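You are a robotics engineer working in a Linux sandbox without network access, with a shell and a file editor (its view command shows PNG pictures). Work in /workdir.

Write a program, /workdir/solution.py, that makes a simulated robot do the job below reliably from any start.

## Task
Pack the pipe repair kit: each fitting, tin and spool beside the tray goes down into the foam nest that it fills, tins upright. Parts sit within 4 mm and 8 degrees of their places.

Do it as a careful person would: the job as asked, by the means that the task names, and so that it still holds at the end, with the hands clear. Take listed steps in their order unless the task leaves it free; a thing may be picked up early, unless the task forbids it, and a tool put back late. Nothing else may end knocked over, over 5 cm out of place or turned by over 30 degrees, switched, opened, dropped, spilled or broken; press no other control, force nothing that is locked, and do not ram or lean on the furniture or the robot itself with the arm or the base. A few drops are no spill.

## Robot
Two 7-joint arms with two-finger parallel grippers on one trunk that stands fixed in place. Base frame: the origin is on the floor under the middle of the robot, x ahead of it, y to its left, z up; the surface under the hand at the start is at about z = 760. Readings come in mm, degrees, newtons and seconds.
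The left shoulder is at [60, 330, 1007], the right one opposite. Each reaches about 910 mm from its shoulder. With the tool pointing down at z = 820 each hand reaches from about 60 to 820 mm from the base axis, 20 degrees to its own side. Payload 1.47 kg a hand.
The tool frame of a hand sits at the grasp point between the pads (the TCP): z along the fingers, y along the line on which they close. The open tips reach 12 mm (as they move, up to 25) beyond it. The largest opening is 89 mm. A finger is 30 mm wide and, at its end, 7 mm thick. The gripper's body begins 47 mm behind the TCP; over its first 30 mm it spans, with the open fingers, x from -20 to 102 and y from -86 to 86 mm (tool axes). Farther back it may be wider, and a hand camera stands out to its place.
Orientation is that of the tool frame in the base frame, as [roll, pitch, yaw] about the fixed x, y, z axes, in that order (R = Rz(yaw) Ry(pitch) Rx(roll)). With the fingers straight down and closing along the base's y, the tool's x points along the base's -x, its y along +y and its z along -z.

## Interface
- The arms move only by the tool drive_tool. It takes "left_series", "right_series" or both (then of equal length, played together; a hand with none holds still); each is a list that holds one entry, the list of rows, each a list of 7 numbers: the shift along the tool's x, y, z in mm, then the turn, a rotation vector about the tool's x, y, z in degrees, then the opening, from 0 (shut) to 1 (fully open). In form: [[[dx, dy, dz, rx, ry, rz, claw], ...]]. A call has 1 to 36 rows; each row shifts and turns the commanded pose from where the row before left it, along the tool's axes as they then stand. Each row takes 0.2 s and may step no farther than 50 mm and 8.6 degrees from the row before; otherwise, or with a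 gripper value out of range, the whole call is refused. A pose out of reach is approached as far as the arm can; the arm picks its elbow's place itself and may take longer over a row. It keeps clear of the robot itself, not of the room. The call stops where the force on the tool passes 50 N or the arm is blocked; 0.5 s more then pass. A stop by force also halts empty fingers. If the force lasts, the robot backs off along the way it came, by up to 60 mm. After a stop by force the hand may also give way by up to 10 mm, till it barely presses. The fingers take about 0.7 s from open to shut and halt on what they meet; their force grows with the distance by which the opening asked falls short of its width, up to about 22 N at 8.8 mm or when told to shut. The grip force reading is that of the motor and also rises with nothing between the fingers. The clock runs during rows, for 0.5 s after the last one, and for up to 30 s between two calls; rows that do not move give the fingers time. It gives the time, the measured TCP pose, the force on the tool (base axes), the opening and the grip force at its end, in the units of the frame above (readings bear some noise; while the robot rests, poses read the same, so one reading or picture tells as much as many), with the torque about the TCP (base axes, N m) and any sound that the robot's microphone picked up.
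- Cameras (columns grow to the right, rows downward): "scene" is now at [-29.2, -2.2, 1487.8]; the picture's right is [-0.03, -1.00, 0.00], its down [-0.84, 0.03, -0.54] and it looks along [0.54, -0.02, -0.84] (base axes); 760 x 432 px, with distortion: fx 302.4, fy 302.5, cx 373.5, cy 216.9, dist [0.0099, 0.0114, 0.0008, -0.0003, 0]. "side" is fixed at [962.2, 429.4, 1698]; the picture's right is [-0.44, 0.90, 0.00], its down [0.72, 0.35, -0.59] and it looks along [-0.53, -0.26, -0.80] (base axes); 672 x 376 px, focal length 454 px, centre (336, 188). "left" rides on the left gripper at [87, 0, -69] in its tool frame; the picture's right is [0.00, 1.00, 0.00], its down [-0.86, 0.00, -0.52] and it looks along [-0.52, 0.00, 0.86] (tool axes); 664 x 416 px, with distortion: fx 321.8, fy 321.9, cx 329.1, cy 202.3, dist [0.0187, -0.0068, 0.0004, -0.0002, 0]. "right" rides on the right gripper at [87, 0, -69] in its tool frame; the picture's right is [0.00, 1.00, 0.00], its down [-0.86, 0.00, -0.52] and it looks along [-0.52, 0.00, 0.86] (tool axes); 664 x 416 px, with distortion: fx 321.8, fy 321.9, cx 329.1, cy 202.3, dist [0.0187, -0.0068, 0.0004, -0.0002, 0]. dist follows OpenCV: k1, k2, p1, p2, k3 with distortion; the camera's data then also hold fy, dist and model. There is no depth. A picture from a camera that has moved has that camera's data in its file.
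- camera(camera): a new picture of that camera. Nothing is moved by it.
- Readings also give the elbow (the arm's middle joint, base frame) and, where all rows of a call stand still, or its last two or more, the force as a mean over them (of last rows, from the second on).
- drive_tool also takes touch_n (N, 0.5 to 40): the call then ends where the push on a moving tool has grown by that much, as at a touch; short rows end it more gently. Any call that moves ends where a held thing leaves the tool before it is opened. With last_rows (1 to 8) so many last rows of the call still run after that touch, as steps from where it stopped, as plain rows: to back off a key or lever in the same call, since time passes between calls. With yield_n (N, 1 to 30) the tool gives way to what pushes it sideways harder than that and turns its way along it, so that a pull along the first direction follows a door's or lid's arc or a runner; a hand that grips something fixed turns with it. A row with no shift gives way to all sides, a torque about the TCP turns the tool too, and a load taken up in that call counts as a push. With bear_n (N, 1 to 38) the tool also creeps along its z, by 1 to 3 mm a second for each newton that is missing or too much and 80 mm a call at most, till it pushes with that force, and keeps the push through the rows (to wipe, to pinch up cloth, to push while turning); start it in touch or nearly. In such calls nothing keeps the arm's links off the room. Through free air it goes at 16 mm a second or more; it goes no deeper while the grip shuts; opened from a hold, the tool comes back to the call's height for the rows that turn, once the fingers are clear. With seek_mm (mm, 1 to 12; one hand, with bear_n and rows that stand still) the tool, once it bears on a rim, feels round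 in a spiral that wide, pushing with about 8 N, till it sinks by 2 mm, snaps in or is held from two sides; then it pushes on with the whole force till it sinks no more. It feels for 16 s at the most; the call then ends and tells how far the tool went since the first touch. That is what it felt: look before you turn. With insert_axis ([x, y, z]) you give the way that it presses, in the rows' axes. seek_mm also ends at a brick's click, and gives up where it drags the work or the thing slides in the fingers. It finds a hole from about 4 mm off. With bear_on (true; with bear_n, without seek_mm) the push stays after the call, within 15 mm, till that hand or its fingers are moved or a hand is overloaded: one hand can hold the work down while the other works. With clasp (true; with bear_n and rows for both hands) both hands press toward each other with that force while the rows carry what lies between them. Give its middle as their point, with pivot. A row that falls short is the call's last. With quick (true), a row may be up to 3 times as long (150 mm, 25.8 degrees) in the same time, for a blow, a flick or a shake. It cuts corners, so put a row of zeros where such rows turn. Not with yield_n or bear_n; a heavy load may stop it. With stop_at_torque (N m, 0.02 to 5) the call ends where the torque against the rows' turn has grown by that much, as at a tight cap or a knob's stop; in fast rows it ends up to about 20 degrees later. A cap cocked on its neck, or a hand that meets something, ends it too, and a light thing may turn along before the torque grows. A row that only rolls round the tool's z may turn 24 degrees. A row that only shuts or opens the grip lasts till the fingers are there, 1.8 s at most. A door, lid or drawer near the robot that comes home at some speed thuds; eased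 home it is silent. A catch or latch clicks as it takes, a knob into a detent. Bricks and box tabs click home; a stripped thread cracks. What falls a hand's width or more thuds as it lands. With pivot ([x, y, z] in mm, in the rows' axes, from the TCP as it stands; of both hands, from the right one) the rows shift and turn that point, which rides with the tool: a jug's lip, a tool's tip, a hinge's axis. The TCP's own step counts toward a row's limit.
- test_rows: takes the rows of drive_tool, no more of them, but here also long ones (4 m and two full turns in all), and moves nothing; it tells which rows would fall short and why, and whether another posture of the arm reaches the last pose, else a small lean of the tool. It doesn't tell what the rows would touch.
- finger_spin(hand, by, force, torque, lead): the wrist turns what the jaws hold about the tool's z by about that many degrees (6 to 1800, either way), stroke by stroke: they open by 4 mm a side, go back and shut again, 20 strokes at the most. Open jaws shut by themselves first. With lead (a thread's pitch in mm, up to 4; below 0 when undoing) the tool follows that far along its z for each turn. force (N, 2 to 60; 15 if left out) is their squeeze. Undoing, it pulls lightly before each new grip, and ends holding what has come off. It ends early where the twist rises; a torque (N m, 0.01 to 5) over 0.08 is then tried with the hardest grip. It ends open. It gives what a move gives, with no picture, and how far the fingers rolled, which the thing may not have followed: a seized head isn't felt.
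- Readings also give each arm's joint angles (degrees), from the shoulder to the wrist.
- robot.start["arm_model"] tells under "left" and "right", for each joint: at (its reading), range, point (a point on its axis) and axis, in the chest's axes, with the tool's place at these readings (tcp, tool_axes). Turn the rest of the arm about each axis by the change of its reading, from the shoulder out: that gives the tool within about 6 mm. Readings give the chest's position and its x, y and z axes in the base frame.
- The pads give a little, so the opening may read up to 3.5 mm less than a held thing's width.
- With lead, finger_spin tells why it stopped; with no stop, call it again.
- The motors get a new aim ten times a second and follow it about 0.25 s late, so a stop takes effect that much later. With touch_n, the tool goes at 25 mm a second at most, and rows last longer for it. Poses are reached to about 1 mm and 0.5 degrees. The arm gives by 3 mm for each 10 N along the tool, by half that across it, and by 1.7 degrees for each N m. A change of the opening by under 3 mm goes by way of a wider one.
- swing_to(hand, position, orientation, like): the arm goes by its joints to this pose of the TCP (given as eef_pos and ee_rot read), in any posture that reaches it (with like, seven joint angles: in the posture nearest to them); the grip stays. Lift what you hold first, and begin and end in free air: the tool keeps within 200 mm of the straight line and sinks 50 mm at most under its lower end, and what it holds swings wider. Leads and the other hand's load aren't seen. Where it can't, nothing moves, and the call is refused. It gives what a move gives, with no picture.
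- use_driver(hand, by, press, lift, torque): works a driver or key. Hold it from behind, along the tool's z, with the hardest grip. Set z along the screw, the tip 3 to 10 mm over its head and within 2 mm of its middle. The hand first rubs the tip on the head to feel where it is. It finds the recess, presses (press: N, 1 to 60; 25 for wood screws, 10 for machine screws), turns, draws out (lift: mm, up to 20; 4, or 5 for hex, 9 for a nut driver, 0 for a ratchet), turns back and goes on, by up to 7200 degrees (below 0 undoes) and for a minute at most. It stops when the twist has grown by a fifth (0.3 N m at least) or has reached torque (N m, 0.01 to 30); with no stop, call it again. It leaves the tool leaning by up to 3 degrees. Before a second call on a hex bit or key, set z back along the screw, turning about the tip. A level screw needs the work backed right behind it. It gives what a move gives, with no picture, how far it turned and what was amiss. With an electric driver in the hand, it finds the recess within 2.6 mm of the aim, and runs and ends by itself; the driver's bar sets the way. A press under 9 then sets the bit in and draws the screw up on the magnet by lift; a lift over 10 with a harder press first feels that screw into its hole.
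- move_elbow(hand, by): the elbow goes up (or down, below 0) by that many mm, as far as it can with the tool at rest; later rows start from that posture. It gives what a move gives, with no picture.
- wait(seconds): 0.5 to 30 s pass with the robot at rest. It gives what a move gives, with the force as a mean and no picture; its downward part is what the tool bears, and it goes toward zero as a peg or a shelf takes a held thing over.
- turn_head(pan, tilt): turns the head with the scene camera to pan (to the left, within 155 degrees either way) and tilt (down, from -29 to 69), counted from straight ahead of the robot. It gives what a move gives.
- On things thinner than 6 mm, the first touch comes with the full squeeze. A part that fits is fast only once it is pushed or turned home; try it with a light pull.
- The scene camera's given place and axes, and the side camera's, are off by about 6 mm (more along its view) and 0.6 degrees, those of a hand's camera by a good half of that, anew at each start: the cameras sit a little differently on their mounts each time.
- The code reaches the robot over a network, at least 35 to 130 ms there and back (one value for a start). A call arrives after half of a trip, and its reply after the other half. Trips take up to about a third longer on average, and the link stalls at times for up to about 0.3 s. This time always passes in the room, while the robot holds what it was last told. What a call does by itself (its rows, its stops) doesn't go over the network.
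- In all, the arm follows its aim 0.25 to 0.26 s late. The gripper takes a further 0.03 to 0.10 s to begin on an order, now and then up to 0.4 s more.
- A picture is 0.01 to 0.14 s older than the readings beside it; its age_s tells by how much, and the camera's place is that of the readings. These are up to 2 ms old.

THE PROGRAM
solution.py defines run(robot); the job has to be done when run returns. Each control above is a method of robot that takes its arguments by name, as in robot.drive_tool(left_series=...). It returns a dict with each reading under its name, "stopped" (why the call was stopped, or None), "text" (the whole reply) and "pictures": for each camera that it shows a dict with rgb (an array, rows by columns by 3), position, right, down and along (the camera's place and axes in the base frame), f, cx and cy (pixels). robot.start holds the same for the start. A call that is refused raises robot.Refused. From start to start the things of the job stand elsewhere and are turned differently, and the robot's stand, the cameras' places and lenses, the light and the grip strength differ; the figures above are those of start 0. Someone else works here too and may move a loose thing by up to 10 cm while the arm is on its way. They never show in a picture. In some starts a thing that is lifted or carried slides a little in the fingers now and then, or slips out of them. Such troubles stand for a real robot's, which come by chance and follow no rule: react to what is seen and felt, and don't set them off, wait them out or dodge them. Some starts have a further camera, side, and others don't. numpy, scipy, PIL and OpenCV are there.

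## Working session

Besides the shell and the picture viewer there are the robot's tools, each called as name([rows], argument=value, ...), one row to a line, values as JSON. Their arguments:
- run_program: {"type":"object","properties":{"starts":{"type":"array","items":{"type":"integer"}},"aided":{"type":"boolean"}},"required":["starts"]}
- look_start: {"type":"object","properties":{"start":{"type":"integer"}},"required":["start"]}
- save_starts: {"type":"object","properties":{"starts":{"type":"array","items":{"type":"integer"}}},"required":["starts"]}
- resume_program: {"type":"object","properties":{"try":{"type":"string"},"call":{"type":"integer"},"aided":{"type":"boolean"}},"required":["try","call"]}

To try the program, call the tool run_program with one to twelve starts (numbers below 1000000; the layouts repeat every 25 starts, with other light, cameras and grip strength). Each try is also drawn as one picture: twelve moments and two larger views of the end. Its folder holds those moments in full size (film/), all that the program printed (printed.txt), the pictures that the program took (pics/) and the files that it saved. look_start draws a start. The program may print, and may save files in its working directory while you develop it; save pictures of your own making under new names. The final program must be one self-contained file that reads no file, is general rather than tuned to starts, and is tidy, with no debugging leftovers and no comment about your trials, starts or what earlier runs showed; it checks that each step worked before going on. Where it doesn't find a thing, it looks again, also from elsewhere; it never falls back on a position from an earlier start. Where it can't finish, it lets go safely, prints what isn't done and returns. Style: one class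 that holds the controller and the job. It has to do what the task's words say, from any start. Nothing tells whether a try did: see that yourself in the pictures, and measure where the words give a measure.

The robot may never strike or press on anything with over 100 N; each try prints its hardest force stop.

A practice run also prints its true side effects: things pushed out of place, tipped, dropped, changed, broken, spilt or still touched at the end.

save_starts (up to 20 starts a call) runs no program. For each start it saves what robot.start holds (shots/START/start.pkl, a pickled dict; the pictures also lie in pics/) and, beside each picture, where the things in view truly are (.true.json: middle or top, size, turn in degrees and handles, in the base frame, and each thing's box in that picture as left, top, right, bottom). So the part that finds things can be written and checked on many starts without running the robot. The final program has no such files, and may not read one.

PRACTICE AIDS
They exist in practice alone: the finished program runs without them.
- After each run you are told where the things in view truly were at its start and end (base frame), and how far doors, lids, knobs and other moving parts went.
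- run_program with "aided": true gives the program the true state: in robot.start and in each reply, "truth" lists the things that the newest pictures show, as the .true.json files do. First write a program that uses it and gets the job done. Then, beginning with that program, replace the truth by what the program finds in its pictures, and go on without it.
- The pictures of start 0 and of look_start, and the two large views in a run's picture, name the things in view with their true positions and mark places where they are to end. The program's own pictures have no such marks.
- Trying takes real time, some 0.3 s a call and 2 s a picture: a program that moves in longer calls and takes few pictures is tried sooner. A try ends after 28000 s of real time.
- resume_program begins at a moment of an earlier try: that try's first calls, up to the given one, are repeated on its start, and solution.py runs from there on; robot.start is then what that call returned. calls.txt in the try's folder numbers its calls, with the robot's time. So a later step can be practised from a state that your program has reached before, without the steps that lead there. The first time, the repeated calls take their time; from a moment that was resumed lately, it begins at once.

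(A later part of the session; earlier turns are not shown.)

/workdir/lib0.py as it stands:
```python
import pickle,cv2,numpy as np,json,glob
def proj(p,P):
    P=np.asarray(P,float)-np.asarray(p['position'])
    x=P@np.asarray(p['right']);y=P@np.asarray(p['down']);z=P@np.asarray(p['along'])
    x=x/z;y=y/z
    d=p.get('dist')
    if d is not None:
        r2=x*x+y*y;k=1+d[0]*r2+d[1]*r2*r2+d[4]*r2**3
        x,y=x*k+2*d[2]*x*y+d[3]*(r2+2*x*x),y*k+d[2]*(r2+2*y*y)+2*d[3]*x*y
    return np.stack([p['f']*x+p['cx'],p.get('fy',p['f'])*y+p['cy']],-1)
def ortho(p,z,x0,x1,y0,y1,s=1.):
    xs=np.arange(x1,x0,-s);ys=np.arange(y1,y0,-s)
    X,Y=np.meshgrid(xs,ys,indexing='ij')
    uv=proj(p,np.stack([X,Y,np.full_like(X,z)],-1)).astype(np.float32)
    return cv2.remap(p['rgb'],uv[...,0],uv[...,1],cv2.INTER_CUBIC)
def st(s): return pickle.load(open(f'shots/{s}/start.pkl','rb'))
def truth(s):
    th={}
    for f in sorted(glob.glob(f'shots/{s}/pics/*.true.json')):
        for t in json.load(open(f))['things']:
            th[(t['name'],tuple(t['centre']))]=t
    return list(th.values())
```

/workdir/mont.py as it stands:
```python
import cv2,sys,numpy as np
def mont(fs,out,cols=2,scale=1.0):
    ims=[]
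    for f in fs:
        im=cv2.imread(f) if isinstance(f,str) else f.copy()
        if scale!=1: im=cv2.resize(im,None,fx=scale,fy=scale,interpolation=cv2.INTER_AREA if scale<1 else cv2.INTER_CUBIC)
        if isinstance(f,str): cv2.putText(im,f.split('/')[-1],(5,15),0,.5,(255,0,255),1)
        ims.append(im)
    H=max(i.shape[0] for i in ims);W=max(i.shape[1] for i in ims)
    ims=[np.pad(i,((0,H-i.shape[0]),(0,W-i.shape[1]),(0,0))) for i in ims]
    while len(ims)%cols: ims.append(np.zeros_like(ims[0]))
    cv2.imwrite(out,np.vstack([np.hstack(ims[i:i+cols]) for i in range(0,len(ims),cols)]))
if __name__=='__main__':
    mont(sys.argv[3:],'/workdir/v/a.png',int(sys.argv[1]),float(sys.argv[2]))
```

```bash
cd /workdir; cat > trayfit0.py <<'E'
import pickle,cv2,numpy as np
from scipy.spatial.transform import Rotation as Rot
from scipy.optimize import least_squares
from scipy import ndimage as ndi
from lib0 import *
L=pickle.load(open('runs/004_start0/log.pkl','rb'))
np.set_printoptions(suppress=True,precision=2,linewidth=160)
for h in ('left','right'):
    o=[]
    for c,tag,p,l,t in L:
        if c!=h: continue
        R=Rot.from_euler('xyz',l[h+'_ee_rot'],degrees=True).as_matrix()
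        C=np.array([p['right'],p['down'],p['along']]).T
        o.append([*(R.T@(p['position']-np.array(l[h+'_eef_pos']))),*Rot.from_matrix(R.T@C).as_euler('ZXY',degrees=True)])
    o=np.array(o);print(h,o.mean(0),o.std(0))
def rect(a,b,c,d): return np.array([[a,c],[b,c],[b,d],[a,d]],float)
def outline(kind,g):
    if kind=='o':
        a=np.radians(np.arange(0,360,7.5));return g[0]/2*np.stack([np.cos(a),np.sin(a)],1)
    if kind=='hex':
        a=np.radians(np.arange(0,360,60));return g[0]/2/np.cos(np.pi/6)*np.stack([np.cos(a),np.sin(a)],1)
    l,r=g[0]/2,g[1]/2
    if kind=='cross': return np.array([[l,-r],[l,r],[r,r],[r,l],[-r,l],[-r,r],[-l,r],[-l,-r],[-r,-r],[-r,-l],[r,-l],[r,-r]])
    if kind=='tee': return np.array([[l,-r],[l,r],[r,r],[r,l],[-r,l],[-r,r],[-l,r],[-l,-r]])
    if kind=='elbow': return np.array([[l,-r],[l,r],[r,r],[r,l],[-r,l],[-r,-r]])
    if kind=='valve':
        m,R=g[2]/2,g[3]/2
        return np.array([[l,-r],[l,r],[m,r],[m,R],[-m,R],[-m,r],[-l,r],[-l,-r],[-m,-r],[-m,-R],[m,-R],[m,-r]])
N=[('o',558,231,0,[53]),('o',558,165,0,[44]),('o',558,106,0,[35.4]),('o',558,51,0,[35.4]),('o',558,-4,0,[35.4]),('o',556,-82,0,[60]),('o',479,-83,0,[60]),
('cross',475,219,0,[78,35.4]),('tee',489,121,90,[78,35.4]),('tee',465,22,-90,[78,35.4]),('valve',385,210,90,[88,35.4,36,44]),
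('elbow',373,128,-90,[78,35.4]),('elbow',373,28,0,[78,35.4]),('hex',423,-29,0,[32]),('hex',371,-26,0,[32]),('o',418,-75,0,[29]),('o',369,-71,0,[29]),('o',391,-108,0,[29])]
def nest(kind,x,y,a,g,cnt=None):
    P=outline(kind,g); c,s=np.cos(np.radians(a)),np.sin(np.radians(a))
    P=P@np.array([[c,s],[-s,c]])+[x,y]
    Q=np.roll(P,-1,0); ln=np.linalg.norm(Q-P,axis=1)
    if cnt is None: cnt=np.maximum(1,(ln/4).astype(int))
    pts=np.concatenate([P[i]+(Q[i]-P[i])*((np.arange(k)+1)/(k+1))[:,None] for i,k in enumerate(cnt)])
    tan=np.concatenate([np.tile((Q[i]-P[i])/ln[i],(k,1)) for i,k in enumerate(cnt)])
    return P,pts,tan,cnt
CNT=[nest(*n)[3] for n in N]
views=[(c,p,l) for c,tag,p,l,t in L if tag=='tray']
def cam(p,m):
    C=np.array([p['right'],p['down'],p['along']]).T
    q=dict(p);q['position']=p['position']+C@m[:3];C=C@Rot.from_rotvec(np.radians(m[3:])).as_matrix()
    q['right'],q['down'],q['along']=C.T;return q
x0=np.concatenate([np.zeros(12),[783,768],np.zeros(6*len(views))]+[[n[1],n[2],n[3],*n[4]] for n in N])
def unpack(x):
    k=14+6*len(views);ns=[]
    for n in N:
        m=3+len(n[4]);ns.append((n[0],x[k],x[k+1],x[k+2],x[k+3:k+m]));k+=m
    cams=[cam(cam(p,x[14+6*i:20+6*i]),x[:6] if c=='left' else x[6:12]) for i,(c,p,l) in enumerate(views)]
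    return cams,x[12:14],ns
def z3(P,z): return np.column_stack([P,np.broadcast_to(z,len(P))])
def measure(x,rng):
    cams,zs,ns=unpack(x);obs=[]
    G=[nest(*n,c) for n,c in zip(ns,CNT)]
    for vi,q in enumerate(cams):
        im=q['rgb'].astype(np.float32);Y=(im[...,0]+im[...,1])/2-im[...,2]
        O=[];base=0
        for P,pts,tan,_ in G:
            for lv in (0,1):
                uv=proj(q,z3(pts,zs[lv]));t=proj(q,z3(pts+tan*.1,zs[lv]))-uv;t/=np.linalg.norm(t,axis=1)[:,None]
                n=proj(q,z3(pts+tan[:,::-1]*[.1,-.1],zs[lv]))-uv
                n-=t*(n*t).sum(1)[:,None];n/=np.linalg.norm(n,axis=1)[:,None]
                other=proj(q,z3(P,zs[1-lv])).astype(np.float32)
                ok=np.array([cv2.pointPolygonTest(other,tuple(map(float,a)),True)>3 for a in uv])
                ok&=(uv>8).all(1)&(uv<[656,408]).all(1)&((uv[:,1]<250)|(abs(uv[:,0]-329)<120))
                s=np.arange(-rng-2,rng+2.01,.25)
                S=uv[:,None]+n[:,None]*s[None,:,None]
                pr=ndi.map_coordinates(Y,[S[...,1],S[...,0]],order=1)
                g=-ndi.gaussian_filter1d(pr,3,axis=1,order=1)*4
                k=g[:,8:-8].argmax(1)+8;i=np.arange(len(k))
                d=s[k]+.25*.5*(g[i,k-1]-g[i,k+1])/np.minimum(g[i,k-1]-2*g[i,k]+g[i,k+1],-1e-6)
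                ok&=(g[i,k]>6)&(abs(d)<rng)
                for j in np.where(ok)[0]: O.append([base+j,lv,*(uv[j]+n[j]*d[j]),*n[j]])
            base+=len(pts)
        obs.append(np.array(O))
    return obs
def res(x,obs,sp):
    cams,zs,ns=unpack(x)
    pts=np.concatenate([nest(*n,c)[1] for n,c in zip(ns,CNT)])
    r=[]
    for q,O in zip(cams,obs):
        uv=proj(q,z3(pts[O[:,0].astype(int)],zs[O[:,1].astype(int)]))
        r.append(((uv-O[:,2:4])*O[:,4:6]).sum(1))
    r.append((x[14:14+6*len(views)].reshape(-1,6)*sp).ravel())
    r.append([(n[3]-m[3])*(10 if n[0]=='o' else 0) for n,m in zip(ns,N)])
    return np.concatenate(r)
x=x0
for rng,w in ((10,30),(6,10),(3,2),(2,1),(2,1)):
    obs=measure(x,rng);sp=np.array([1,1,1,5,5,5])*w
    x=least_squares(res,x,args=(obs,sp),loss='soft_l1',f_scale=.5,max_nfev=12).x
    r=res(x,obs,sp);print(rng,len(r),np.median(abs(r)),x[:14])
print(x[14:14+6*len(views)].reshape(-1,6))
for n in unpack(x)[2]: print(n[0],np.array(n[1:4]),n[4])
pickle.dump((x[:6],x[6:12]),open('mount0.pkl','wb'))
E
time python3 trayfit0.py
```

```text
left [ 86.53  -0.05 -69.58  89.95 -31.17  -0.02] [0.33 0.32 0.17 0.04 0.04 0.05]
right [ 86.74   0.15 -69.7   89.96 -31.17  -0.01] [0.24 0.24 0.17 0.04 0.04 0.05]
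10 4819 0.6964162158510483 [  0.05  -0.26  -0.6    0.17  -0.19  -0.35  -0.87   0.4    1.05   0.06  -0.85  -0.16 783.9  767.47]
6 4851 0.46542723321963964 [  0.38  -0.81  -2.04   0.18  -0.26  -0.32  -3.01   1.55   0.3    0.37  -0.4   -0.05 782.99 768.08]
3 4562 0.3110534941132054 [  0.19  -0.88  -3.68   0.16  -0.21  -0.28  -3.34   1.64  -1.29   0.36  -0.26  -0.04 783.16 768.28]
2 4341 0.20573323425710996 [  0.08  -1.19  -3.82   0.11  -0.17  -0.23  -3.45   1.42  -1.47   0.35  -0.2    0.01 782.97 768.17]
2 4295 0.18961126238867643 [ -0.07  -1.22  -3.88   0.1   -0.13  -0.25  -3.59   1.37  -1.54   0.34  -0.16  -0.02 783.01 768.32]
[[-0.33  0.46  0.03 -0.03  0.    0.01]
 [-0.39  0.11  0.13 -0.03  0.03  0.01]
 [-0.52 -0.51 -0.11 -0.03 -0.01  0.  ]
 [ 0.31 -0.15 -0.22 -0.12  0.07 -0.05]
 [ 0.56 -0.05 -0.28  0.11 -0.06 -0.02]
 [ 0.09  0.13  0.53  0.11 -0.04  0.04]
 [ 0.25 -0.02  0.03  0.02  0.01 -0.01]
 [ 0.05 -0.28  0.26 -0.09  0.02  0.02]
 [ 0.15 -0.38 -0.16 -0.02  0.   -0.  ]
 [ 0.49  0.99 -0.06  0.18 -0.15 -0.03]
 [-0.3  -0.07  0.12 -0.03  0.01  0.01]
 [-0.32  0.58  0.06  0.04  0.01  0.02]
 [ 0.07 -0.51 -0.12 -0.02  0.03  0.02]
 [-0.08  0.15 -0.09  0.01  0.01 -0.05]]
o [560.39 230.15   0.  ] [48.5]
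o [560.46 165.71  -0.  ] [44.29]
o [560.44 106.59   0.  ] [35.65]
o [560.55  50.65   0.  ] [35.66]
o [560.56  -5.34  -0.  ] [35.67]
o [558.53 -85.3    0.  ] [60.26]
o [480.65 -85.33   0.  ] [60.34]
cross [479.72 218.75  -0.  ] [72.01 29.41]
tee [490.83 121.8   89.92] [78.09 35.32]
tee [466.87  21.58 -89.98] [77.99 35.28]
valve [385.74 212.87  90.24] [88.35 36.22 36.24 43.25]
elbow [372.05 125.49 -86.28] [79.12 31.73]
elbow [372.89  27.42   0.41] [77.6  35.28]
hex [422.63 -30.47  -0.34] [32.31]
hex [369.49 -27.48  -0.13] [32.44]
o [418.66 -77.48  -0.  ] [29.77]
o [367.61 -73.51  -0.  ] [29.88]
o [ 390.66 -111.5    -0.  ] [29.97]
real	1m15.648s
user	1m22.404s
sys	0m0.672s
```

```bash
cd /workdir; python3 - <<'E'
import re
s=open('trayfit0.py').read()
a=s.index("N=[(");b=s.index("def nest")
s=s[:a]+"""N=[('o',560.5,232.5,0,[53]),('o',560.5,165.7,0,[44.3]),('o',560.5,106.6,0,[35.6]),('o',560.5,50.6,0,[35.6]),('o',560.5,-5.4,0,[35.6]),('o',558.5,-85.3,0,[60.3]),('o',480.6,-85.3,0,[60.3]),
('cross',476.5,221.6,0,[78,35.4]),('tee',490.8,121.8,90,[78,35.4]),('tee',466.9,21.6,-90,[78,35.4]),('valve',385.7,212.9,90,[88,35.4,36,44]),
('elbow',372.9,129.5,-90,[78,35.4]),('elbow',372.9,27.4,0,[78,35.4]),('hex',422.6,-30.5,0,[32.3]),('hex',369.5,-27.5,0,[32.3]),('o',418.6,-77.5,0,[29.8]),('o',367.6,-73.5,0,[29.8]),('o',390.6,-111.5,0,[29.8])]
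"""+s[b:]
s=s.replace("x0=np.concatenate([np.zeros(12),","x0=np.concatenate([*pickle.load(open('mount0.pkl','rb')),").replace("((10,30),(6,10),(3,2),(2,1),(2,1))","((5,10),(3,2),(2,1),(2,.5))")
s+="""
V=x[14:14+6*len(views)].reshape(-1,6)
D=[]
for (c,p,l),v in zip(views,V):
    R=Rot.from_euler('xyz',l[c+'_ee_rot'],degrees=True).as_matrix()
    C=np.array([p['right'],p['down'],p['along']]).T
    d=C.T@(np.array(l[c+'_eef_pos'])+R@[86.65,0,-69.65]-p['position'])
    D.append(d)
D=np.array(D);print(np.hstack([D,V[:,:3]+np.radians(V[:,[4,3,5]])*[200,-200,0]]))
"""
open('trayfit0.py','w').write(s)
E
time python3 trayfit0.py | tail -56
```

```text
left [ 86.53  -0.05 -69.58  89.95 -31.17  -0.02] [0.33 0.32 0.17 0.04 0.04 0.05]
right [ 86.74   0.15 -69.7   89.96 -31.17  -0.01] [0.24 0.24 0.17 0.04 0.04 0.05]
5 4460 0.27666471050704067 [  0.29  -0.84  -4.29   0.15  -0.17  -0.2   -3.15   1.86  -2.02   0.36  -0.26   0.04 783.71 769.02]
3 4336 0.21471733714982405 [  0.22  -0.83  -3.77   0.14  -0.17  -0.2   -3.16   1.69  -1.49   0.36  -0.24   0.04 783.26 768.61]
2 4234 0.18284543133522785 [  0.08  -0.81  -3.84   0.14  -0.15  -0.21  -3.25   1.67  -1.59   0.37  -0.2    0.03 783.28 768.53]
2 4223 0.17827641645578554 [  0.01  -0.89  -3.68   0.14  -0.14  -0.23  -3.3    1.6   -1.4    0.37  -0.19   0.01 783.05 768.29]
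[[-0.38 -0.46  0.01 -0.28  0.03  0.05]
 [-0.41 -0.11  0.34 -0.2   0.05 -0.02]
 [-0.57  0.26 -0.33  0.1  -0.19 -0.02]
 [ 0.27  0.22 -0.15  0.03  0.19 -0.02]
 [ 0.56 -0.01 -0.47  0.24 -0.16  0.01]
 [ 0.02  0.18  0.99  0.04 -0.02  0.02]
 [ 0.53 -0.09 -0.15 -0.01  0.07 -0.02]
 [-0.39 -0.69  0.32 -0.24  0.13  0.05]
 [ 0.15 -0.52  0.07 -0.13  0.04 -0.01]
 [ 0.7   1.17 -0.2   0.2  -0.34 -0.05]
 [-0.11  0.09  0.02  0.09  0.11  0.03]
 [-0.15  0.31 -0.25  0.14 -0.06  0.04]
 [ 0.15 -0.65  0.27 -0.11  0.05  0.01]
 [-0.26  0.49 -0.21  0.02 -0.07 -0.07]]
o [559.77 232.22   0.  ] [53.02]
o [559.81 165.33  -0.  ] [44.23]
o [559.73 106.31  -0.  ] [35.62]
o [559.82  50.44   0.  ] [35.65]
o [559.86  -5.51   0.  ] [35.68]
o [557.82 -85.47  -0.  ] [60.3]
o [479.97 -85.52  -0.  ] [60.43]
cross [476.29 221.41  -0.26] [77.79 35.29]
tee [490.26 121.53  89.89] [77.99 35.22]
tee [466.24  21.4  -89.98] [77.96 35.31]
valve [385.06 212.76  90.34] [88.51 36.31 36.76 43.38]
elbow [372.46 129.67 -90.44] [77.43 35.14]
elbow [372.21  27.24   0.38] [77.76 35.36]
hex [421.98 -30.64  -0.39] [32.36]
hex [368.82 -27.65  -0.23] [32.46]
o [417.95 -77.66  -0.  ] [29.85]
o [366.83 -73.66  -0.  ] [30.]
o [ 389.88 -111.74    0.  ] [30.1]
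[[-0.47  0.1   0.13 -0.28  0.5   0.01]
 [-0.26 -0.22  0.16 -0.25  0.58  0.34]
 [-0.54 -0.14  0.04 -1.25 -0.09 -0.33]
 [-0.07  0.45  0.25  0.92  0.11 -0.15]
 [ 0.27 -0.24  0.09  0.   -0.84 -0.47]
 [-0.17 -0.39  0.13 -0.03  0.02  0.99]
 [ 0.04  0.08  0.34  0.78 -0.05 -0.15]
 [ 0.07 -0.06  0.07  0.08  0.14  0.32]
 [-0.1  -0.32 -0.37  0.31 -0.05  0.07]
 [ 0.51  0.28 -0.04 -0.5   0.45 -0.2 ]
 [-0.3   0.21 -0.07  0.26 -0.22  0.02]
 [-0.38  0.47 -0.   -0.36 -0.18 -0.25]
 [ 0.1  -0.6  -0.6   0.33 -0.27  0.27]
 [ 0.56 -0.16  0.08 -0.5   0.41 -0.21]]
real	0m49.367s
user	0m54.223s
sys	0m0.435s
```

```bash
cd /workdir; python3 -c "
from lib0 import *
from mont import mont
L=pickle.load(open('runs/004_start0/log.pkl','rb'))
T=truth(0)
ims=[];seen={}
for c,tag,p,l,t in L:
    if tag in ('tray','survey','touch',''): continue
    seen[tag]=seen.get(tag,0)+1
    if seen[tag]>3: continue
    e=np.array(l[c+'_eef_pos']);t=min(T,key=lambda t:np.linalg.norm(np.array(t['centre'][:2])-e[:2]))
    u,v=proj(p,t['centre']).astype(int)
    ims.append(p['rgb'][max(0,v-80):v+80,u-84:u+84,::-1])
mont(ims,'v/a.png',6,1.6)
"
```

```text
(no output)
```

View /workdir/v/a.png

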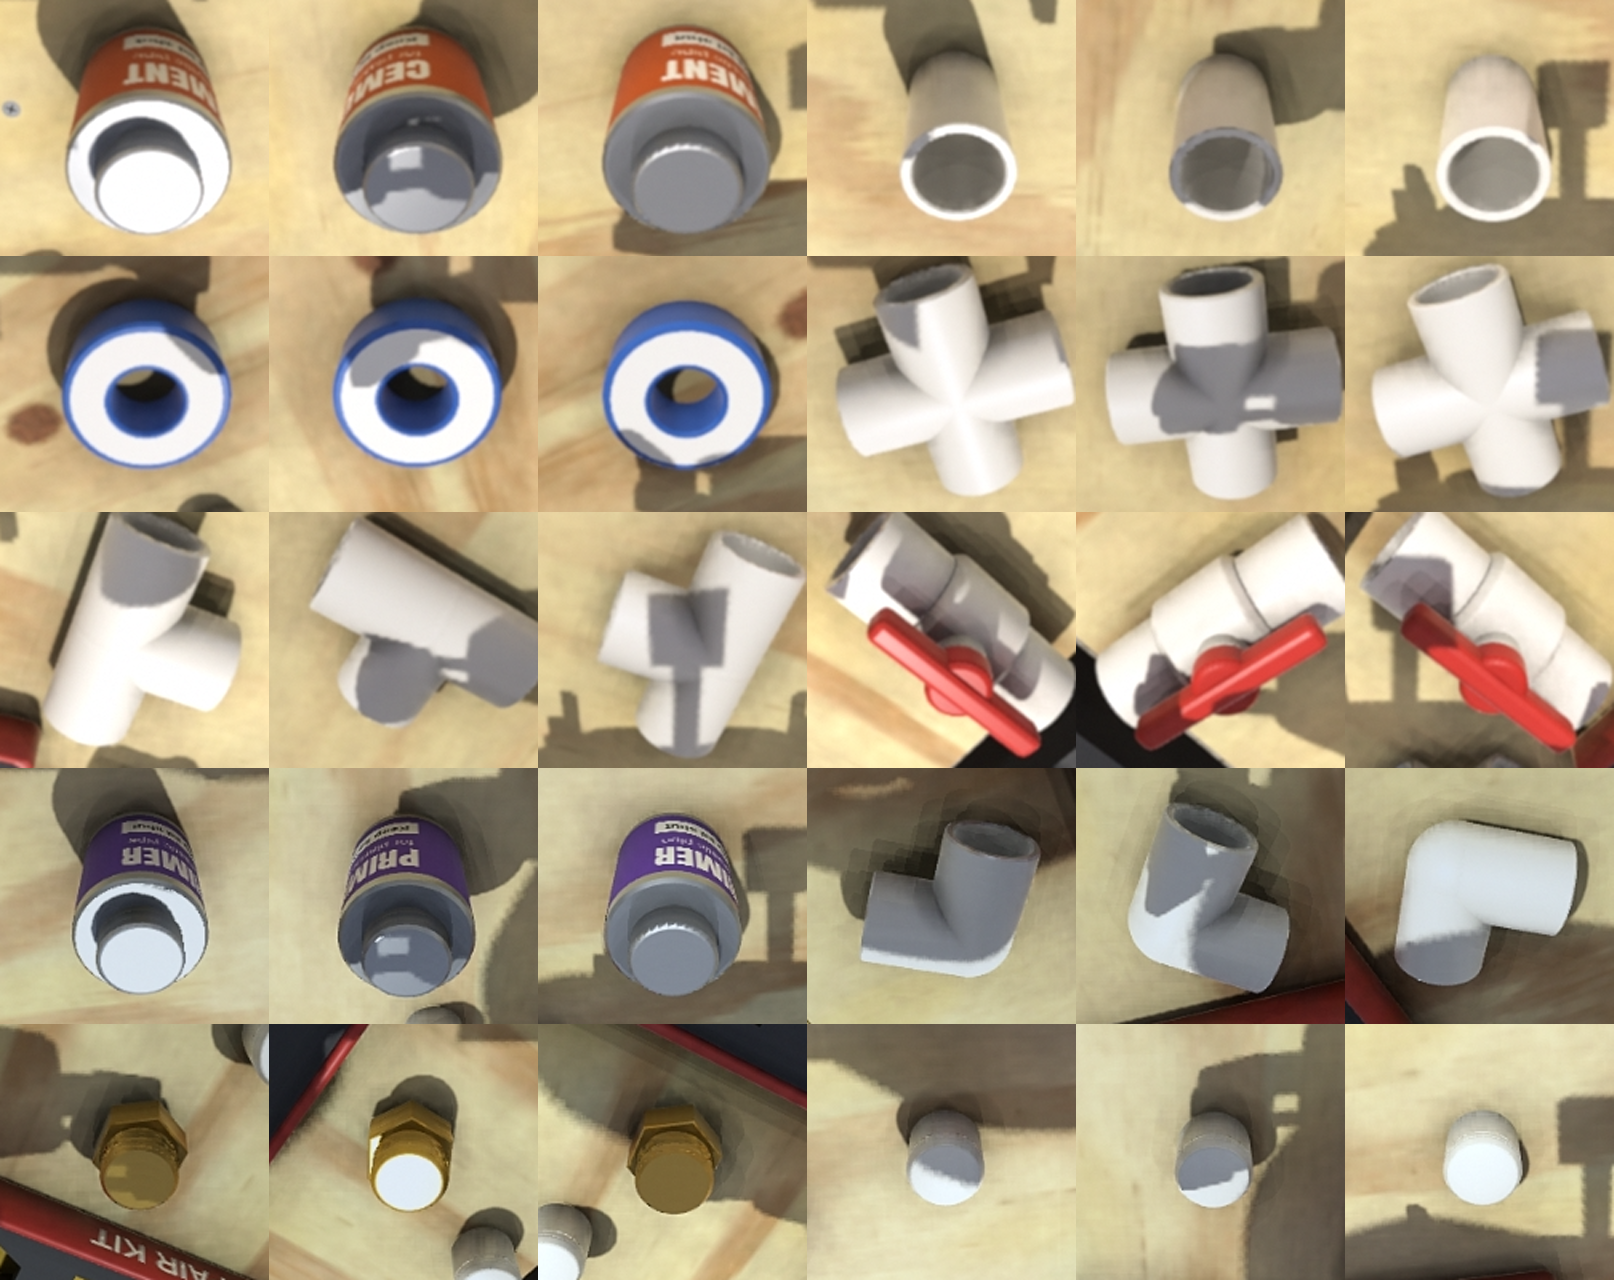

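```bash
cd /workdir; cat > core0.py <<'E'
import numpy as np, cv2
from scipy.spatial import ConvexHull
from scipy.spatial.transform import Rotation
from scipy import ndimage
def pose(p=(0,0,0),yaw=0,pitch=0,roll=0):
    T=np.eye(4);T[:3,:3]=Rotation.from_euler('ZYX',[yaw,pitch,roll],degrees=True).as_matrix();T[:3,3]=p;return T
def apply(T,P): return P@T[:3,:3].T+T[:3,3]
def twist(x):
    T=np.eye(4);T[:3,:3]=Rotation.from_rotvec(np.radians(x[3:])).as_matrix();T[:3,3]=x[:3];return T
def rod(axis,lo,hi,r,n=32,at=(0,0,0),phase=0):
    a=np.radians(np.arange(n)*360/n+phase)
    P=np.concatenate([np.column_stack([r*np.cos(a),r*np.sin(a),np.full(n,h)]) for h in (lo,hi)])
    return np.roll(P,axis+1,1)+at
def box(x,y,z): return np.array([[a,b,c] for a in x for b in y for c in z],float)
def ball(r,at):
    return np.concatenate([rod(2,-r*np.sin(a),r*np.sin(a),r*np.cos(a),24) for a in np.radians([7,22,37,52,70])])+at
class Shape:
    def __init__(s,solids,sample=True):
        s.solids=solids;s.planes=[];E=[]
        for k,(mat,V) in enumerate(solids):
            H=ConvexHull(V);s.planes.append(np.unique(H.equations.round(6),axis=0))
            for i,(tri,nb) in enumerate(zip(H.simplices,H.neighbors)):
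                for j in range(3):
                    n1,n2=H.equations[i,:3],H.equations[nb[j],:3]
                    if nb[j]<i or n1@n2>.9999: continue
                    a,b=V[np.delete(tri,j)];L=np.linalg.norm(b-a);m=max(1,round(L/2.5))
                    for t in (np.arange(m)+.5)/m: E.append([*(a+(b-a)*t),*(b-a)/L,*n1,*n2,k])
        E=np.array(E);s.start=np.cumsum([0]+[len(p) for p in s.planes[:-1]]);s.P=np.concatenate(s.planes)
        d=np.maximum.reduceat(E[:,:3]@s.P[:,:3].T+s.P[:,3],s.start,axis=1)
        d[np.arange(len(E)),E[:,12].astype(int)]=1
        s.E=E[(d>-.02).all(1)]
    def hits(s,o,Q,grow=0):
        a=s.P[:,:3]@o+s.P[:,3]-grow;b=(Q-o)@s.P[:,:3].T
        with np.errstate(all='ignore'): t=-a/b
        t0=np.maximum.reduceat(np.where(b<0,t,0),s.start,axis=1);t1=np.minimum.reduceat(np.where(b>=0,t,np.inf),s.start,axis=1)
        return np.where(t0<t1,t0,np.inf).min(1)
    def edges(s,eye):
        E=s.E;v=eye-E[:,:3];f1=(v*E[:,6:9]).sum(1)>0;f2=(v*E[:,9:12]).sum(1)>0
        sil=f1!=f2;keep=sil|(f1&f2&((E[:,6:9]*E[:,9:12]).sum(1)<.8))
        E,sil,v=E[keep],sil[keep],v[keep]
        n=np.cross(E[:,3:6],v);n/=np.linalg.norm(n,axis=1)[:,None];n*=np.sign((n*(E[:,6:9]+E[:,9:12])).sum(1))[:,None]
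        vis=s.hits(eye,E[:,:3],-.15)>.997
        outer=sil&np.isinf(s.hits(eye,E[:,:3]+n*.8))
        return E[vis,:3],E[vis,3:6],n[vis],outer[vis],E[vis,12].astype(int)
class View:
    def __init__(s,p,mount=np.zeros(6)):
        s.p=p;s.rgb=p['rgb'];G=np.eye(4);G[:3]=np.column_stack([p['right'],p['down'],p['along'],p['position']]);s.T=G@twist(mount)
    def project(s,P):
        Q=(P-s.T[:3,3])@s.T[:3,:3];x,y=Q[...,0]/Q[...,2],Q[...,1]/Q[...,2];p=s.p;d=p['dist']
        r2=x*x+y*y;k=1+d[0]*r2+d[1]*r2*r2
        return np.stack([p['f']*(x*k+2*d[2]*x*y+d[3]*(r2+2*x*x))+p['cx'],p['fy']*(y*k+d[2]*(r2+2*y*y)+2*d[3]*x*y)+p['cy']],-1)
R=16.7
def tin(mat,r,h,rl,top): return [(mat,rod(2,0,h,r)),('metal',rod(2,h-1,top,rl))]
SH={'slip coupling':[('w',rod(2,0,54,R)),('w',rod(2,53,54.01,13.35))],
'pipe end cap':[('w',rod(2,0,26.5,13.4))],
'thread tape spool':[('b',rod(2,0,23,29)),('w',rod(2,22,23.01,27))],
'brass hex plug':[('y',rod(2,0,10,17.32,6,phase=30)),('y',rod(2,9,31,13.2))],
'cement tin':tin('o',25.4,60,15.5,73),'primer tin':tin('p',21,53,13,65),
'slip tee':[('w',rod(0,-38,38,R,at=(0,0,R))),('w',rod(1,0,38,R,at=(0,0,R)))],
'slip cross':[('w',rod(0,-38,38,R,at=(0,0,R))),('w',rod(1,-38,38,R,at=(0,0,R)))],
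'slip elbow':[('w',rod(0,0,38,R,at=(0,0,R))),('w',rod(1,0,38,R,at=(0,0,R))),('w',ball(R,(0,0,R)))],
'red-handled valve':[('w',rod(0,-43,43,17,at=(0,0,21))),('w',rod(0,-17,17,21,at=(0,0,21))),('r',rod(2,30,54,10)),('r',box((-34,34),(-4.5,4.5),(52,60)))]}
def true_pose(t):
    off={'slip tee':(0,10.65,0),'slip elbow':(10.65,10.65,0)}.get(t['name'],(0,0,0))
    return pose([*t['centre'][:2],t['foot_top_z'][0]],t['yaw'])@pose(-np.array(off))
E
cat > ov.py <<'E'
from core0 import *
from lib0 import truth
from mont import mont
import pickle,sys
L=pickle.load(open('runs/004_start0/log.pkl','rb'))
M=dict(zip(('left','right'),pickle.load(open('mount0.pkl','rb'))))
T=truth(0)
ims=[];seen={}
for c,tag,p,l,t in L:
    if tag in ('tray','survey','touch',''): continue
    seen[tag]=seen.get(tag,0)+1
    if seen[tag]>2 or not any(a in tag for a in sys.argv[1:]): continue
    e=np.array(l[c+'_eef_pos']);t=min(T,key=lambda t:np.linalg.norm(np.array(t['centre'][:2])-e[:2]))
    V=View(p,M[c]);u,v=V.project(np.array(t['centre'])).astype(int)
    S=Shape(SH[tag]);P=true_pose(t)
    pts,tan,n,outer,k=S.edges(apply(np.linalg.inv(P),V.T[:3,3]))
    uv=V.project(apply(P,pts))
    x0,y0=u-84,max(0,v-80);K=3
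    im=cv2.resize(p['rgb'][y0:y0+160,x0:x0+168,::-1],None,fx=K,fy=K,interpolation=cv2.INTER_CUBIC)
    for a,o in zip(uv,outer): cv2.circle(im,tuple(np.round(((a-[x0,y0])+.5)*K-.5).astype(int)),1,(0,255,0) if o else (255,0,255),-1)
    ims.append(im)
mont(ims,'v/a.png',3,1)
E
python3 ov.py tin valve plug cap elbow
```

```text
(no output)
```

View /workdir/v/a.png

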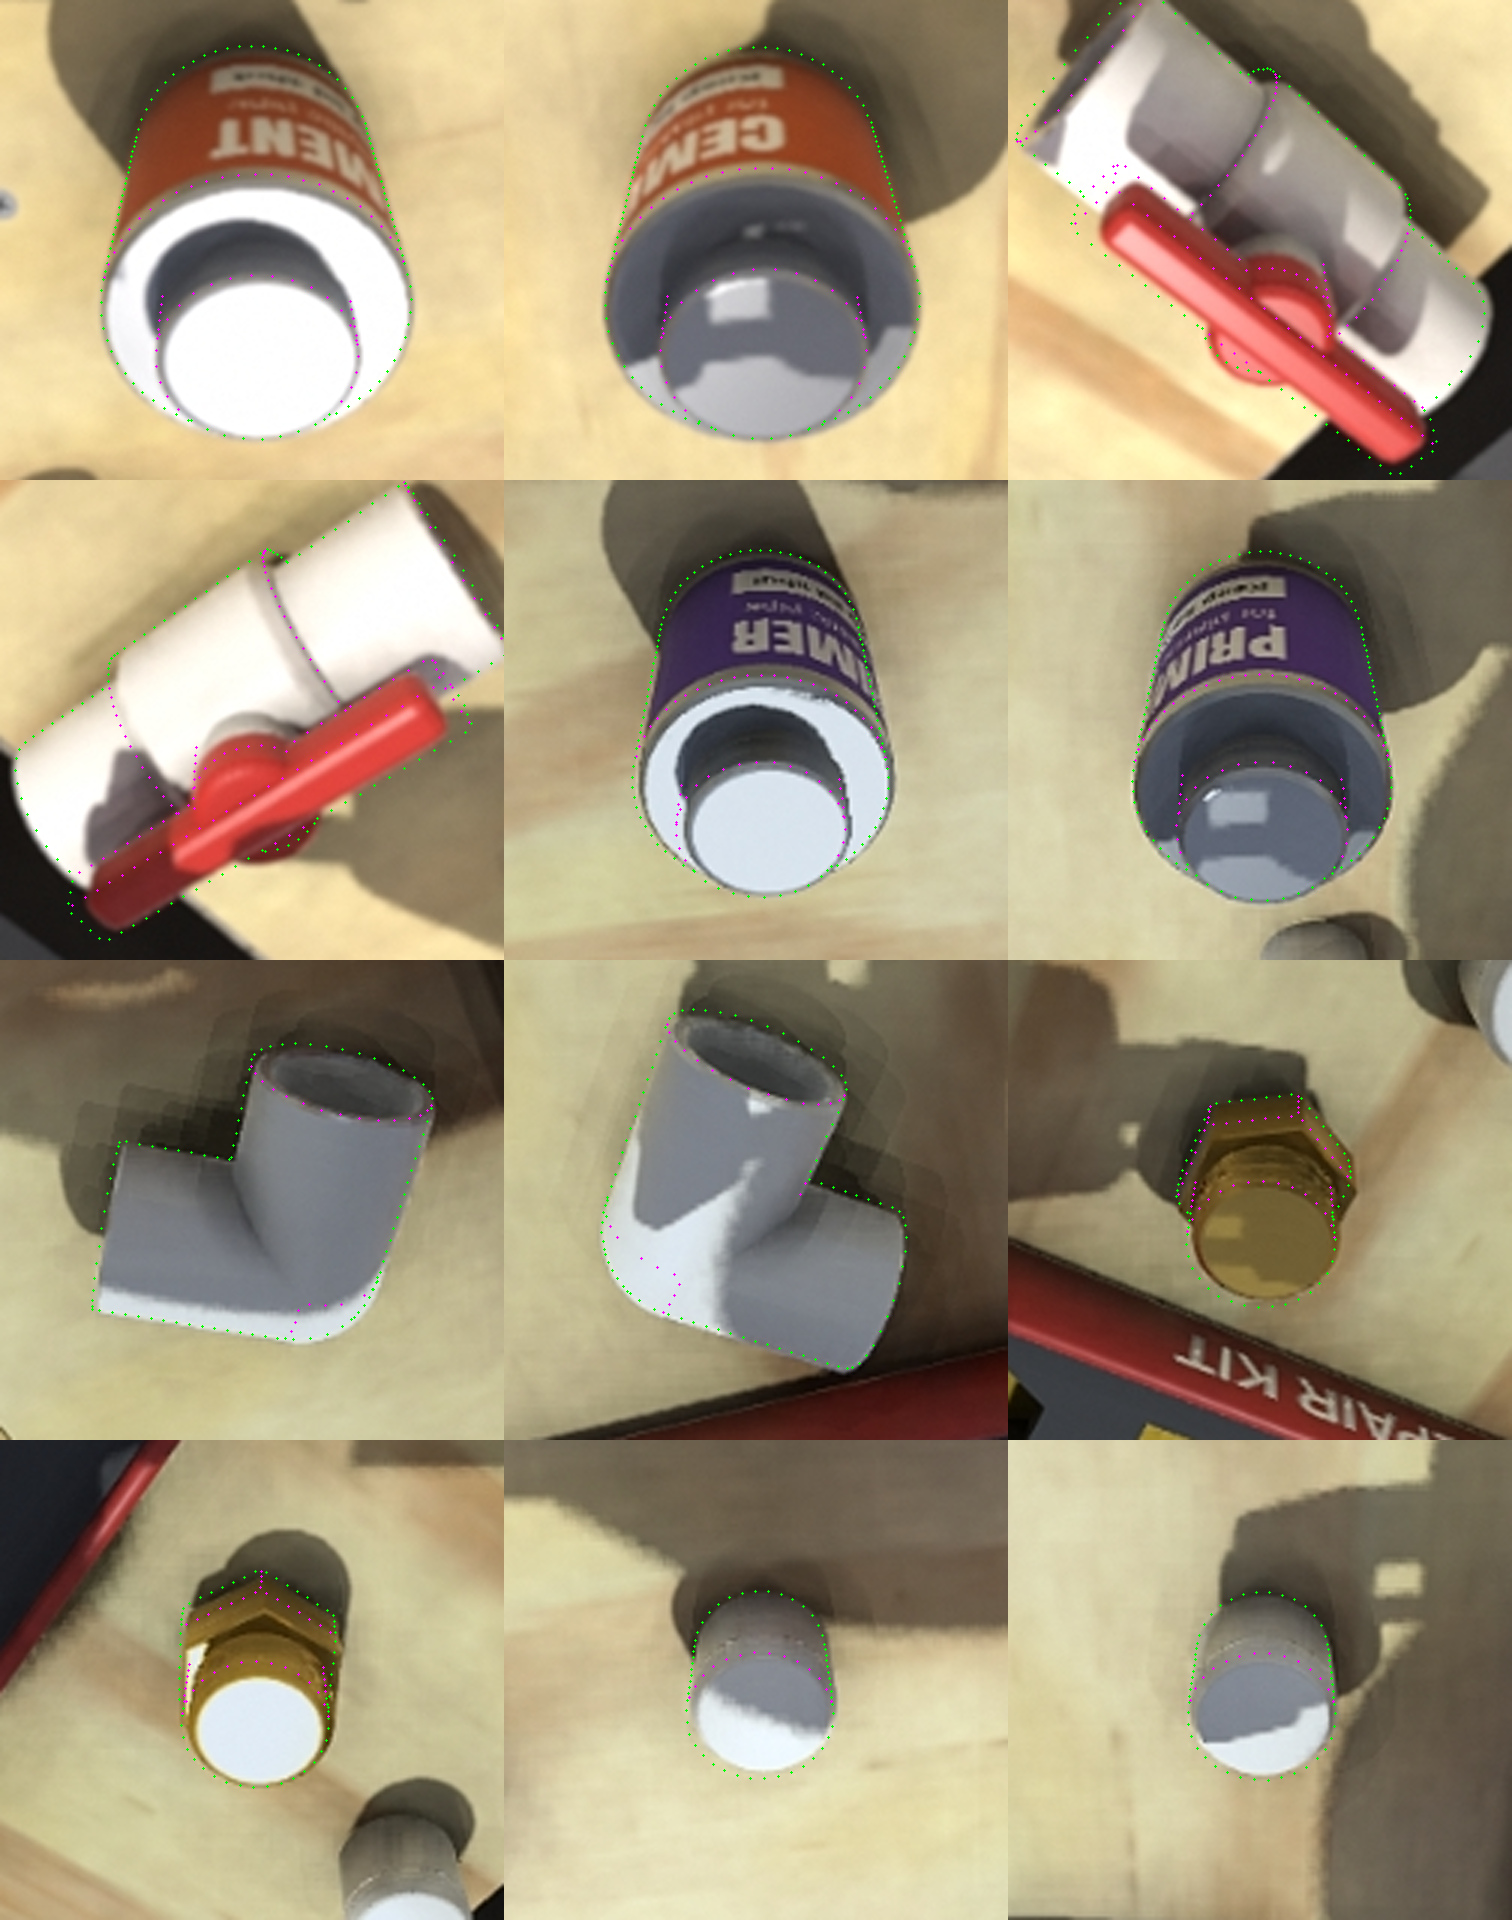

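```bash
cd /workdir; cat > col0.py <<'E'
from core0 import *
from lib0 import truth,st
from mont import mont
ims=[]
for s in (5,6,7,9,12,16,20,22):
    p=st(s)['pictures']['left' if s%2 else 'right']
    im=cv2.GaussianBlur(p['rgb'].astype(np.float32),(0,0),.8)+4
    L=np.log(im);u=L[...,0]-L[...,1];v=L[...,2]-(L[...,1]+L[...,0])/2
    ims.append(p['rgb'][:,:,::-1])
    ims.append(cv2.applyColorMap(np.clip((v+.9)/1.1*255,0,255).astype(np.uint8),cv2.COLORMAP_TURBO))
mont(ims,'v/a.png',4,.62)
E
python3 col0.py
```

```text
(no output)
```

View /workdir/v/a.png

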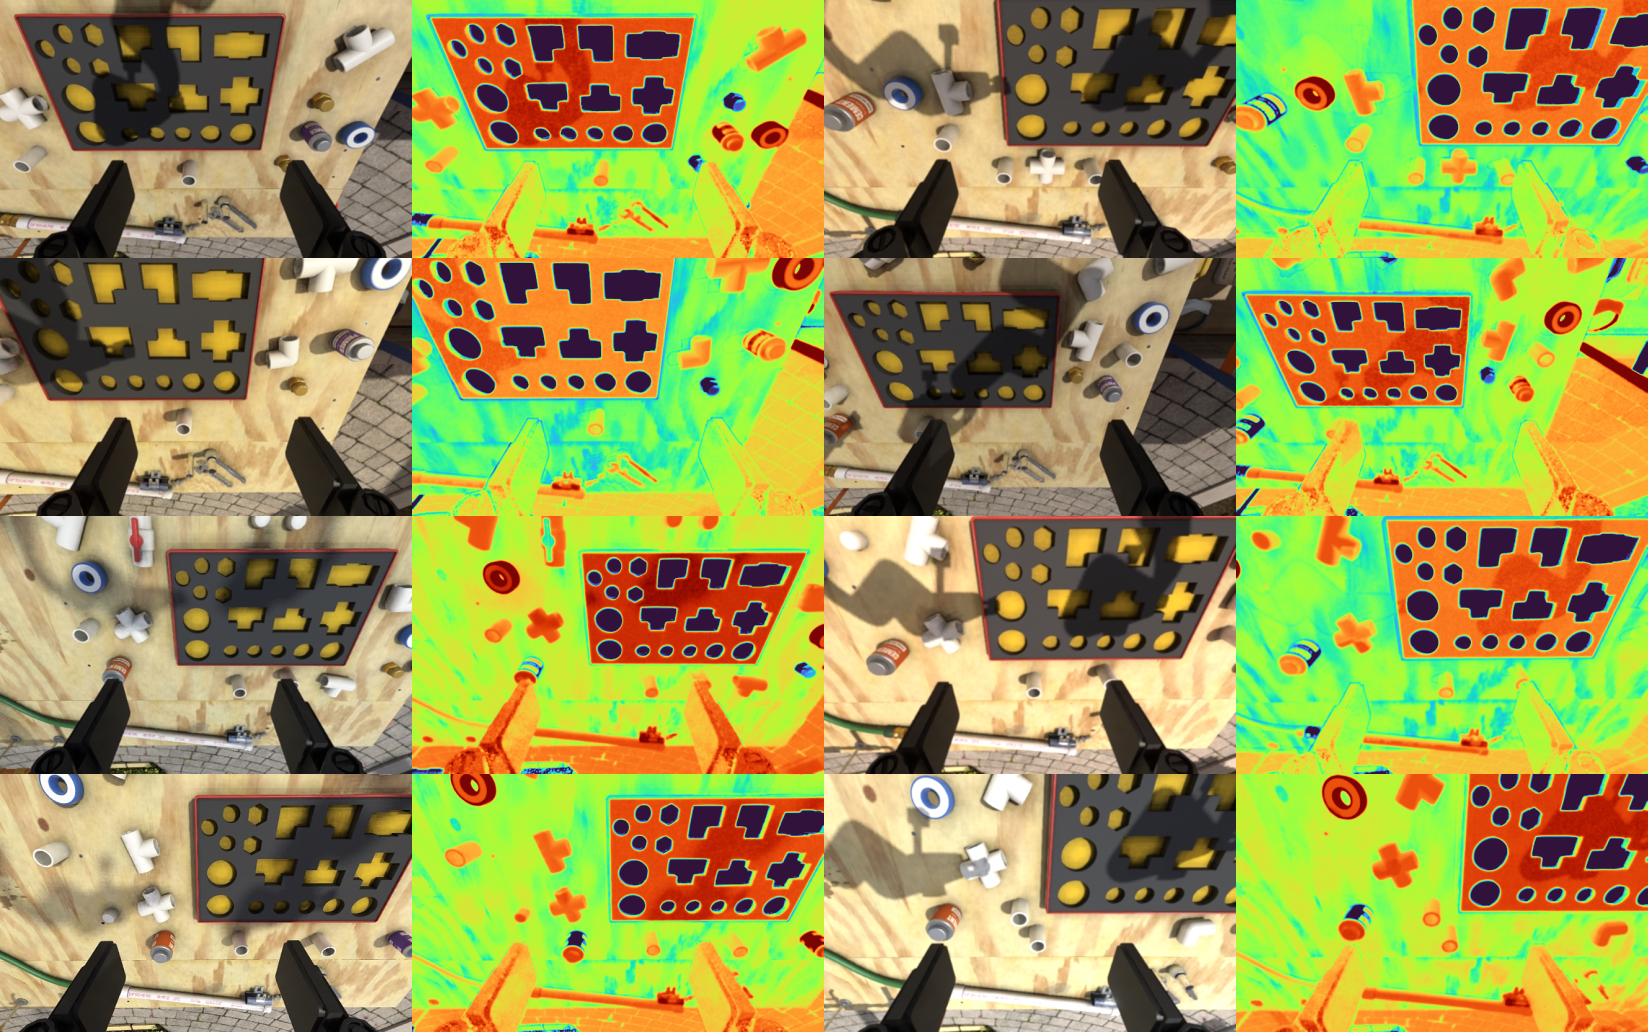

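```bash
cd /workdir; cat > col1.py <<'E'
from core0 import *
from lib0 import truth,st
import collections
np.set_printoptions(suppress=True,precision=2,linewidth=160)
D=collections.defaultdict(list);W=[]
for s in range(40):
  for h in ('left','right'):
    p=st(s)['pictures'][h];V=View(p)
    im=cv2.GaussianBlur(p['rgb'].astype(np.float32),(0,0),.8)+4
    L=np.log(im);F=np.stack([L[...,0]-L[...,1],L[...,2]-(L[...,1]+L[...,0])/2,L.mean(2)],-1)
    def hull(P):
        m=np.zeros(F.shape[:2],np.uint8);cv2.fillConvexPoly(m,cv2.convexHull(V.project(P).clip(-3000,3000).astype(np.int32)),1);return m
    ok=np.ones(F.shape[:2],bool);ok[255:,:230]=0;ok[255:,440:]=0
    x0=max(250,V.T[0,3]+5)
    wood=(hull(box((x0,720),(-500,-200),(760,760)))|hull(box((x0,720),(330,500),(760,760)))|hull(box((620,720),(-300,400),(760,760))))>0
    masks=[]
    for t in truth(s):
        P=true_pose(t)
        if ((P[:3,3]-V.T[:3,3])@V.T[:3,2])<50: continue
        ms=[hull(apply(P,v)) for m,v in SH[t['name']]]
        u=np.max(ms,0);wood&=cv2.dilate(u,np.ones((13,13)))==0
        if 'tin' in t['name']:
            top=hull(apply(P,SH[t['name']][0][1][32:]))|ms[1];masks+=[('metal',top),(t['name'],ms[0]&~top)]
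        elif 'valve' in t['name']: masks+=[('handle',ms[3]),('vbody',u&~ms[2]&~ms[3])]
        elif 'spool' in t['name']: masks+=[('spoolside',ms[0]&~ms[1])]
        else: masks.append((t['name'],u))
    wood&=ok&(F[...,2]>3.3)
    if wood.sum()<3000: continue
    w=np.median(F[wood],0);w[2]=np.percentile(F[wood][:,2],70);W.append(w)
    D['wood'].append(F[wood][::20]-w)
    tr=(hull(box((370,570),(-60,150),(783,783)))>0)&ok
    X=F[tr]-w;D['foam'].append(X[X[:,1]>0][::20]);D['floor'].append(X[X[:,1]<-.4][::20])
    for n,m in masks:
        m=(cv2.erode(m,np.ones((5,5)))>0)&ok
        D[n].append(F[m]-w)
print(np.percentile(W,[0,10,50,90,100],axis=0).T)
for n,l in D.items():
    X=np.concatenate(l);q=np.percentile(X,[.5,5,25,50,75,95,99.5],axis=0).T
    print('%-16s'%n,len(X),'\n  u',q[0],'v',q[1],'l',q[2])
E
python3 col1.py
```

```text
[[ 0.04  0.07  0.11  0.15  0.18]
 [-0.45 -0.41 -0.34 -0.27 -0.21]
 [ 5.09  5.17  5.28  5.37  5.43]]
wood             184435 
  u [-0.12 -0.04 -0.01 -0.    0.03  0.1   0.66] v [-0.52 -0.1  -0.04  0.    0.02  0.08  0.37] l [-1.71 -0.91 -0.23 -0.05  0.01  0.05  0.11]
foam             78925 
  u [-0.15 -0.13 -0.1  -0.09 -0.08 -0.03  0.04] v [0.02 0.18 0.33 0.35 0.4  0.45 0.47] l [-2.58 -1.82 -1.59 -1.05 -0.99 -0.94 -0.9 ]
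floor            36222 
  u [0.05 0.07 0.08 0.09 0.11 0.15 0.21] v [-1.3  -1.06 -0.92 -0.86 -0.75 -0.51 -0.41] l [-2.79 -2.33 -1.41 -0.75 -0.51 -0.39 -0.33]
metal            43141 
  u [-0.14 -0.12 -0.11 -0.1  -0.08 -0.03  0.1 ] v [-0.01  0.2   0.31  0.35  0.38  0.42  0.44] l [-1.15 -0.92 -0.66 -0.44 -0.25  0.03  0.17]
cement tin       35218 
  u [-0.06  0.    0.11  0.31  0.55  0.7   0.72] v [-0.92 -0.84 -0.54 -0.22  0.    0.15  0.25] l [-1.65 -1.39 -1.   -0.74 -0.44 -0.12  0.04]
primer tin       22151 
  u [-0.04  0.01  0.05  0.14  0.28  0.35  0.38] v [-0.04  0.06  0.22  0.35  0.58  0.71  0.76] l [-1.61 -1.39 -1.16 -0.94 -0.64 -0.35 -0.17]
slip coupling    123166 
  u [-0.11 -0.08 -0.06 -0.04 -0.01  0.05  0.13] v [-0.08  0.03  0.12  0.18  0.22  0.28  0.33] l [-1.48 -1.1  -0.61 -0.34 -0.11  0.1   0.2 ]
spoolside        28351 
  u [-0.52 -0.48 -0.39 -0.3  -0.13  0.01  0.08] v [-0.09  0.    0.49  0.79  0.91  1.02  1.1 ] l [-1.54 -1.37 -1.14 -0.89 -0.62 -0.03  0.03]
slip cross       124177 
  u [-0.16 -0.13 -0.09 -0.08 -0.07 -0.02  0.06] v [-0.05  0.14  0.26  0.3   0.32  0.36  0.4 ] l [-1.43 -0.82 -0.22  0.12  0.21  0.26  0.32]
slip tee         183021 
  u [-0.16 -0.12 -0.09 -0.08 -0.06 -0.02  0.06] v [-0.06  0.13  0.25  0.28  0.31  0.35  0.39] l [-1.22 -0.74 -0.13  0.15  0.21  0.27  0.31]
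handle           10358 
  u [-0.11 -0.08 -0.01  0.39  0.92  1.03  1.08] v [-1.01 -0.57 -0.3  -0.14  0.06  0.32  0.39] l [-2.85 -1.75 -0.79 -0.62 -0.17  0.09  0.24]
vbody            48778 
  u [-0.15 -0.13 -0.08 -0.06 -0.    0.11  0.86] v [-1.01 -0.81  0.05  0.25  0.29  0.42  0.67] l [-2.53 -1.72 -0.94 -0.24  0.06  0.22  0.28]
slip elbow       109586 
  u [-0.16 -0.12 -0.09 -0.07 -0.03  0.09  0.5 ] v [-0.98 -0.23  0.18  0.26  0.3   0.41  0.45] l [-2.1  -1.48 -0.5   0.01  0.17  0.23  0.27]
brass hex plug   27988 
  u [-0.12 -0.1   0.07  0.12  0.19  0.27  0.33] v [-1.13 -0.92 -0.65 -0.47 -0.26  0.33  0.38] l [-1.97 -1.34 -0.99 -0.69 -0.34  0.17  0.26]
pipe end cap     15266 
  u [-0.16 -0.12 -0.09 -0.07 -0.    0.13  0.87] v [-1.06 -0.96  0.07  0.25  0.32  0.38  0.44] l [-2.48 -1.43 -0.95 -0.34  0.16  0.27  0.31]
```

```bash
cd /workdir; cat > ov2.py <<'E'
from core0 import *
from mont import mont
import pickle,sys
L=pickle.load(open('runs/004_start0/log.pkl','rb'))
M=dict(zip(('left','right'),pickle.load(open('mount0.pkl','rb'))))
ims=[]
for c,tag,p,l,t in L:
    if tag!='touch': continue
    w=l[c+'_width']
    if w<5: continue
    tip=np.interp(w,[0,15,27,40,53,65,77,89],[24.5,25.2,25.1,24.2,22.6,20.1,16.6,12.4])
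    V=View(p,M[c]);P=np.eye(4);P[:3,:3]=Rotation.from_euler('xyz',l[c+'_ee_rot'],degrees=True).as_matrix();P[:3,3]=l[c+'_eef_pos']
    S=Shape([('k',box((-15,15),(s*w/2,s*(w/2+7)),(tip-36,tip))) for s in (1,-1)]+[('k',box((-15,15),(s*(w/2+4),s*(w/2+24)),(tip-62,tip-36))) for s in (1,-1)])
    pts,tan,n,outer,k=S.edges(apply(np.linalg.inv(P),V.T[:3,3]))
    uv=V.project(apply(P,pts))
    x0,y0=40,216;K=2
    im=cv2.resize((255*(p['rgb'][y0:,x0:x0+400,::-1]/255)**.5).astype(np.uint8),None,fx=K,fy=K,interpolation=cv2.INTER_CUBIC)
    for a,o in zip(uv,outer): cv2.circle(im,tuple(np.round(((a-[x0,y0])+.5)*K-.5).astype(int)),1,(0,255,0) if o else (255,0,255),-1)
    ims.append(im)
mont(ims,'v/a.png',2,1)
E
python3 ov2.py
```

```text
(no output)
```

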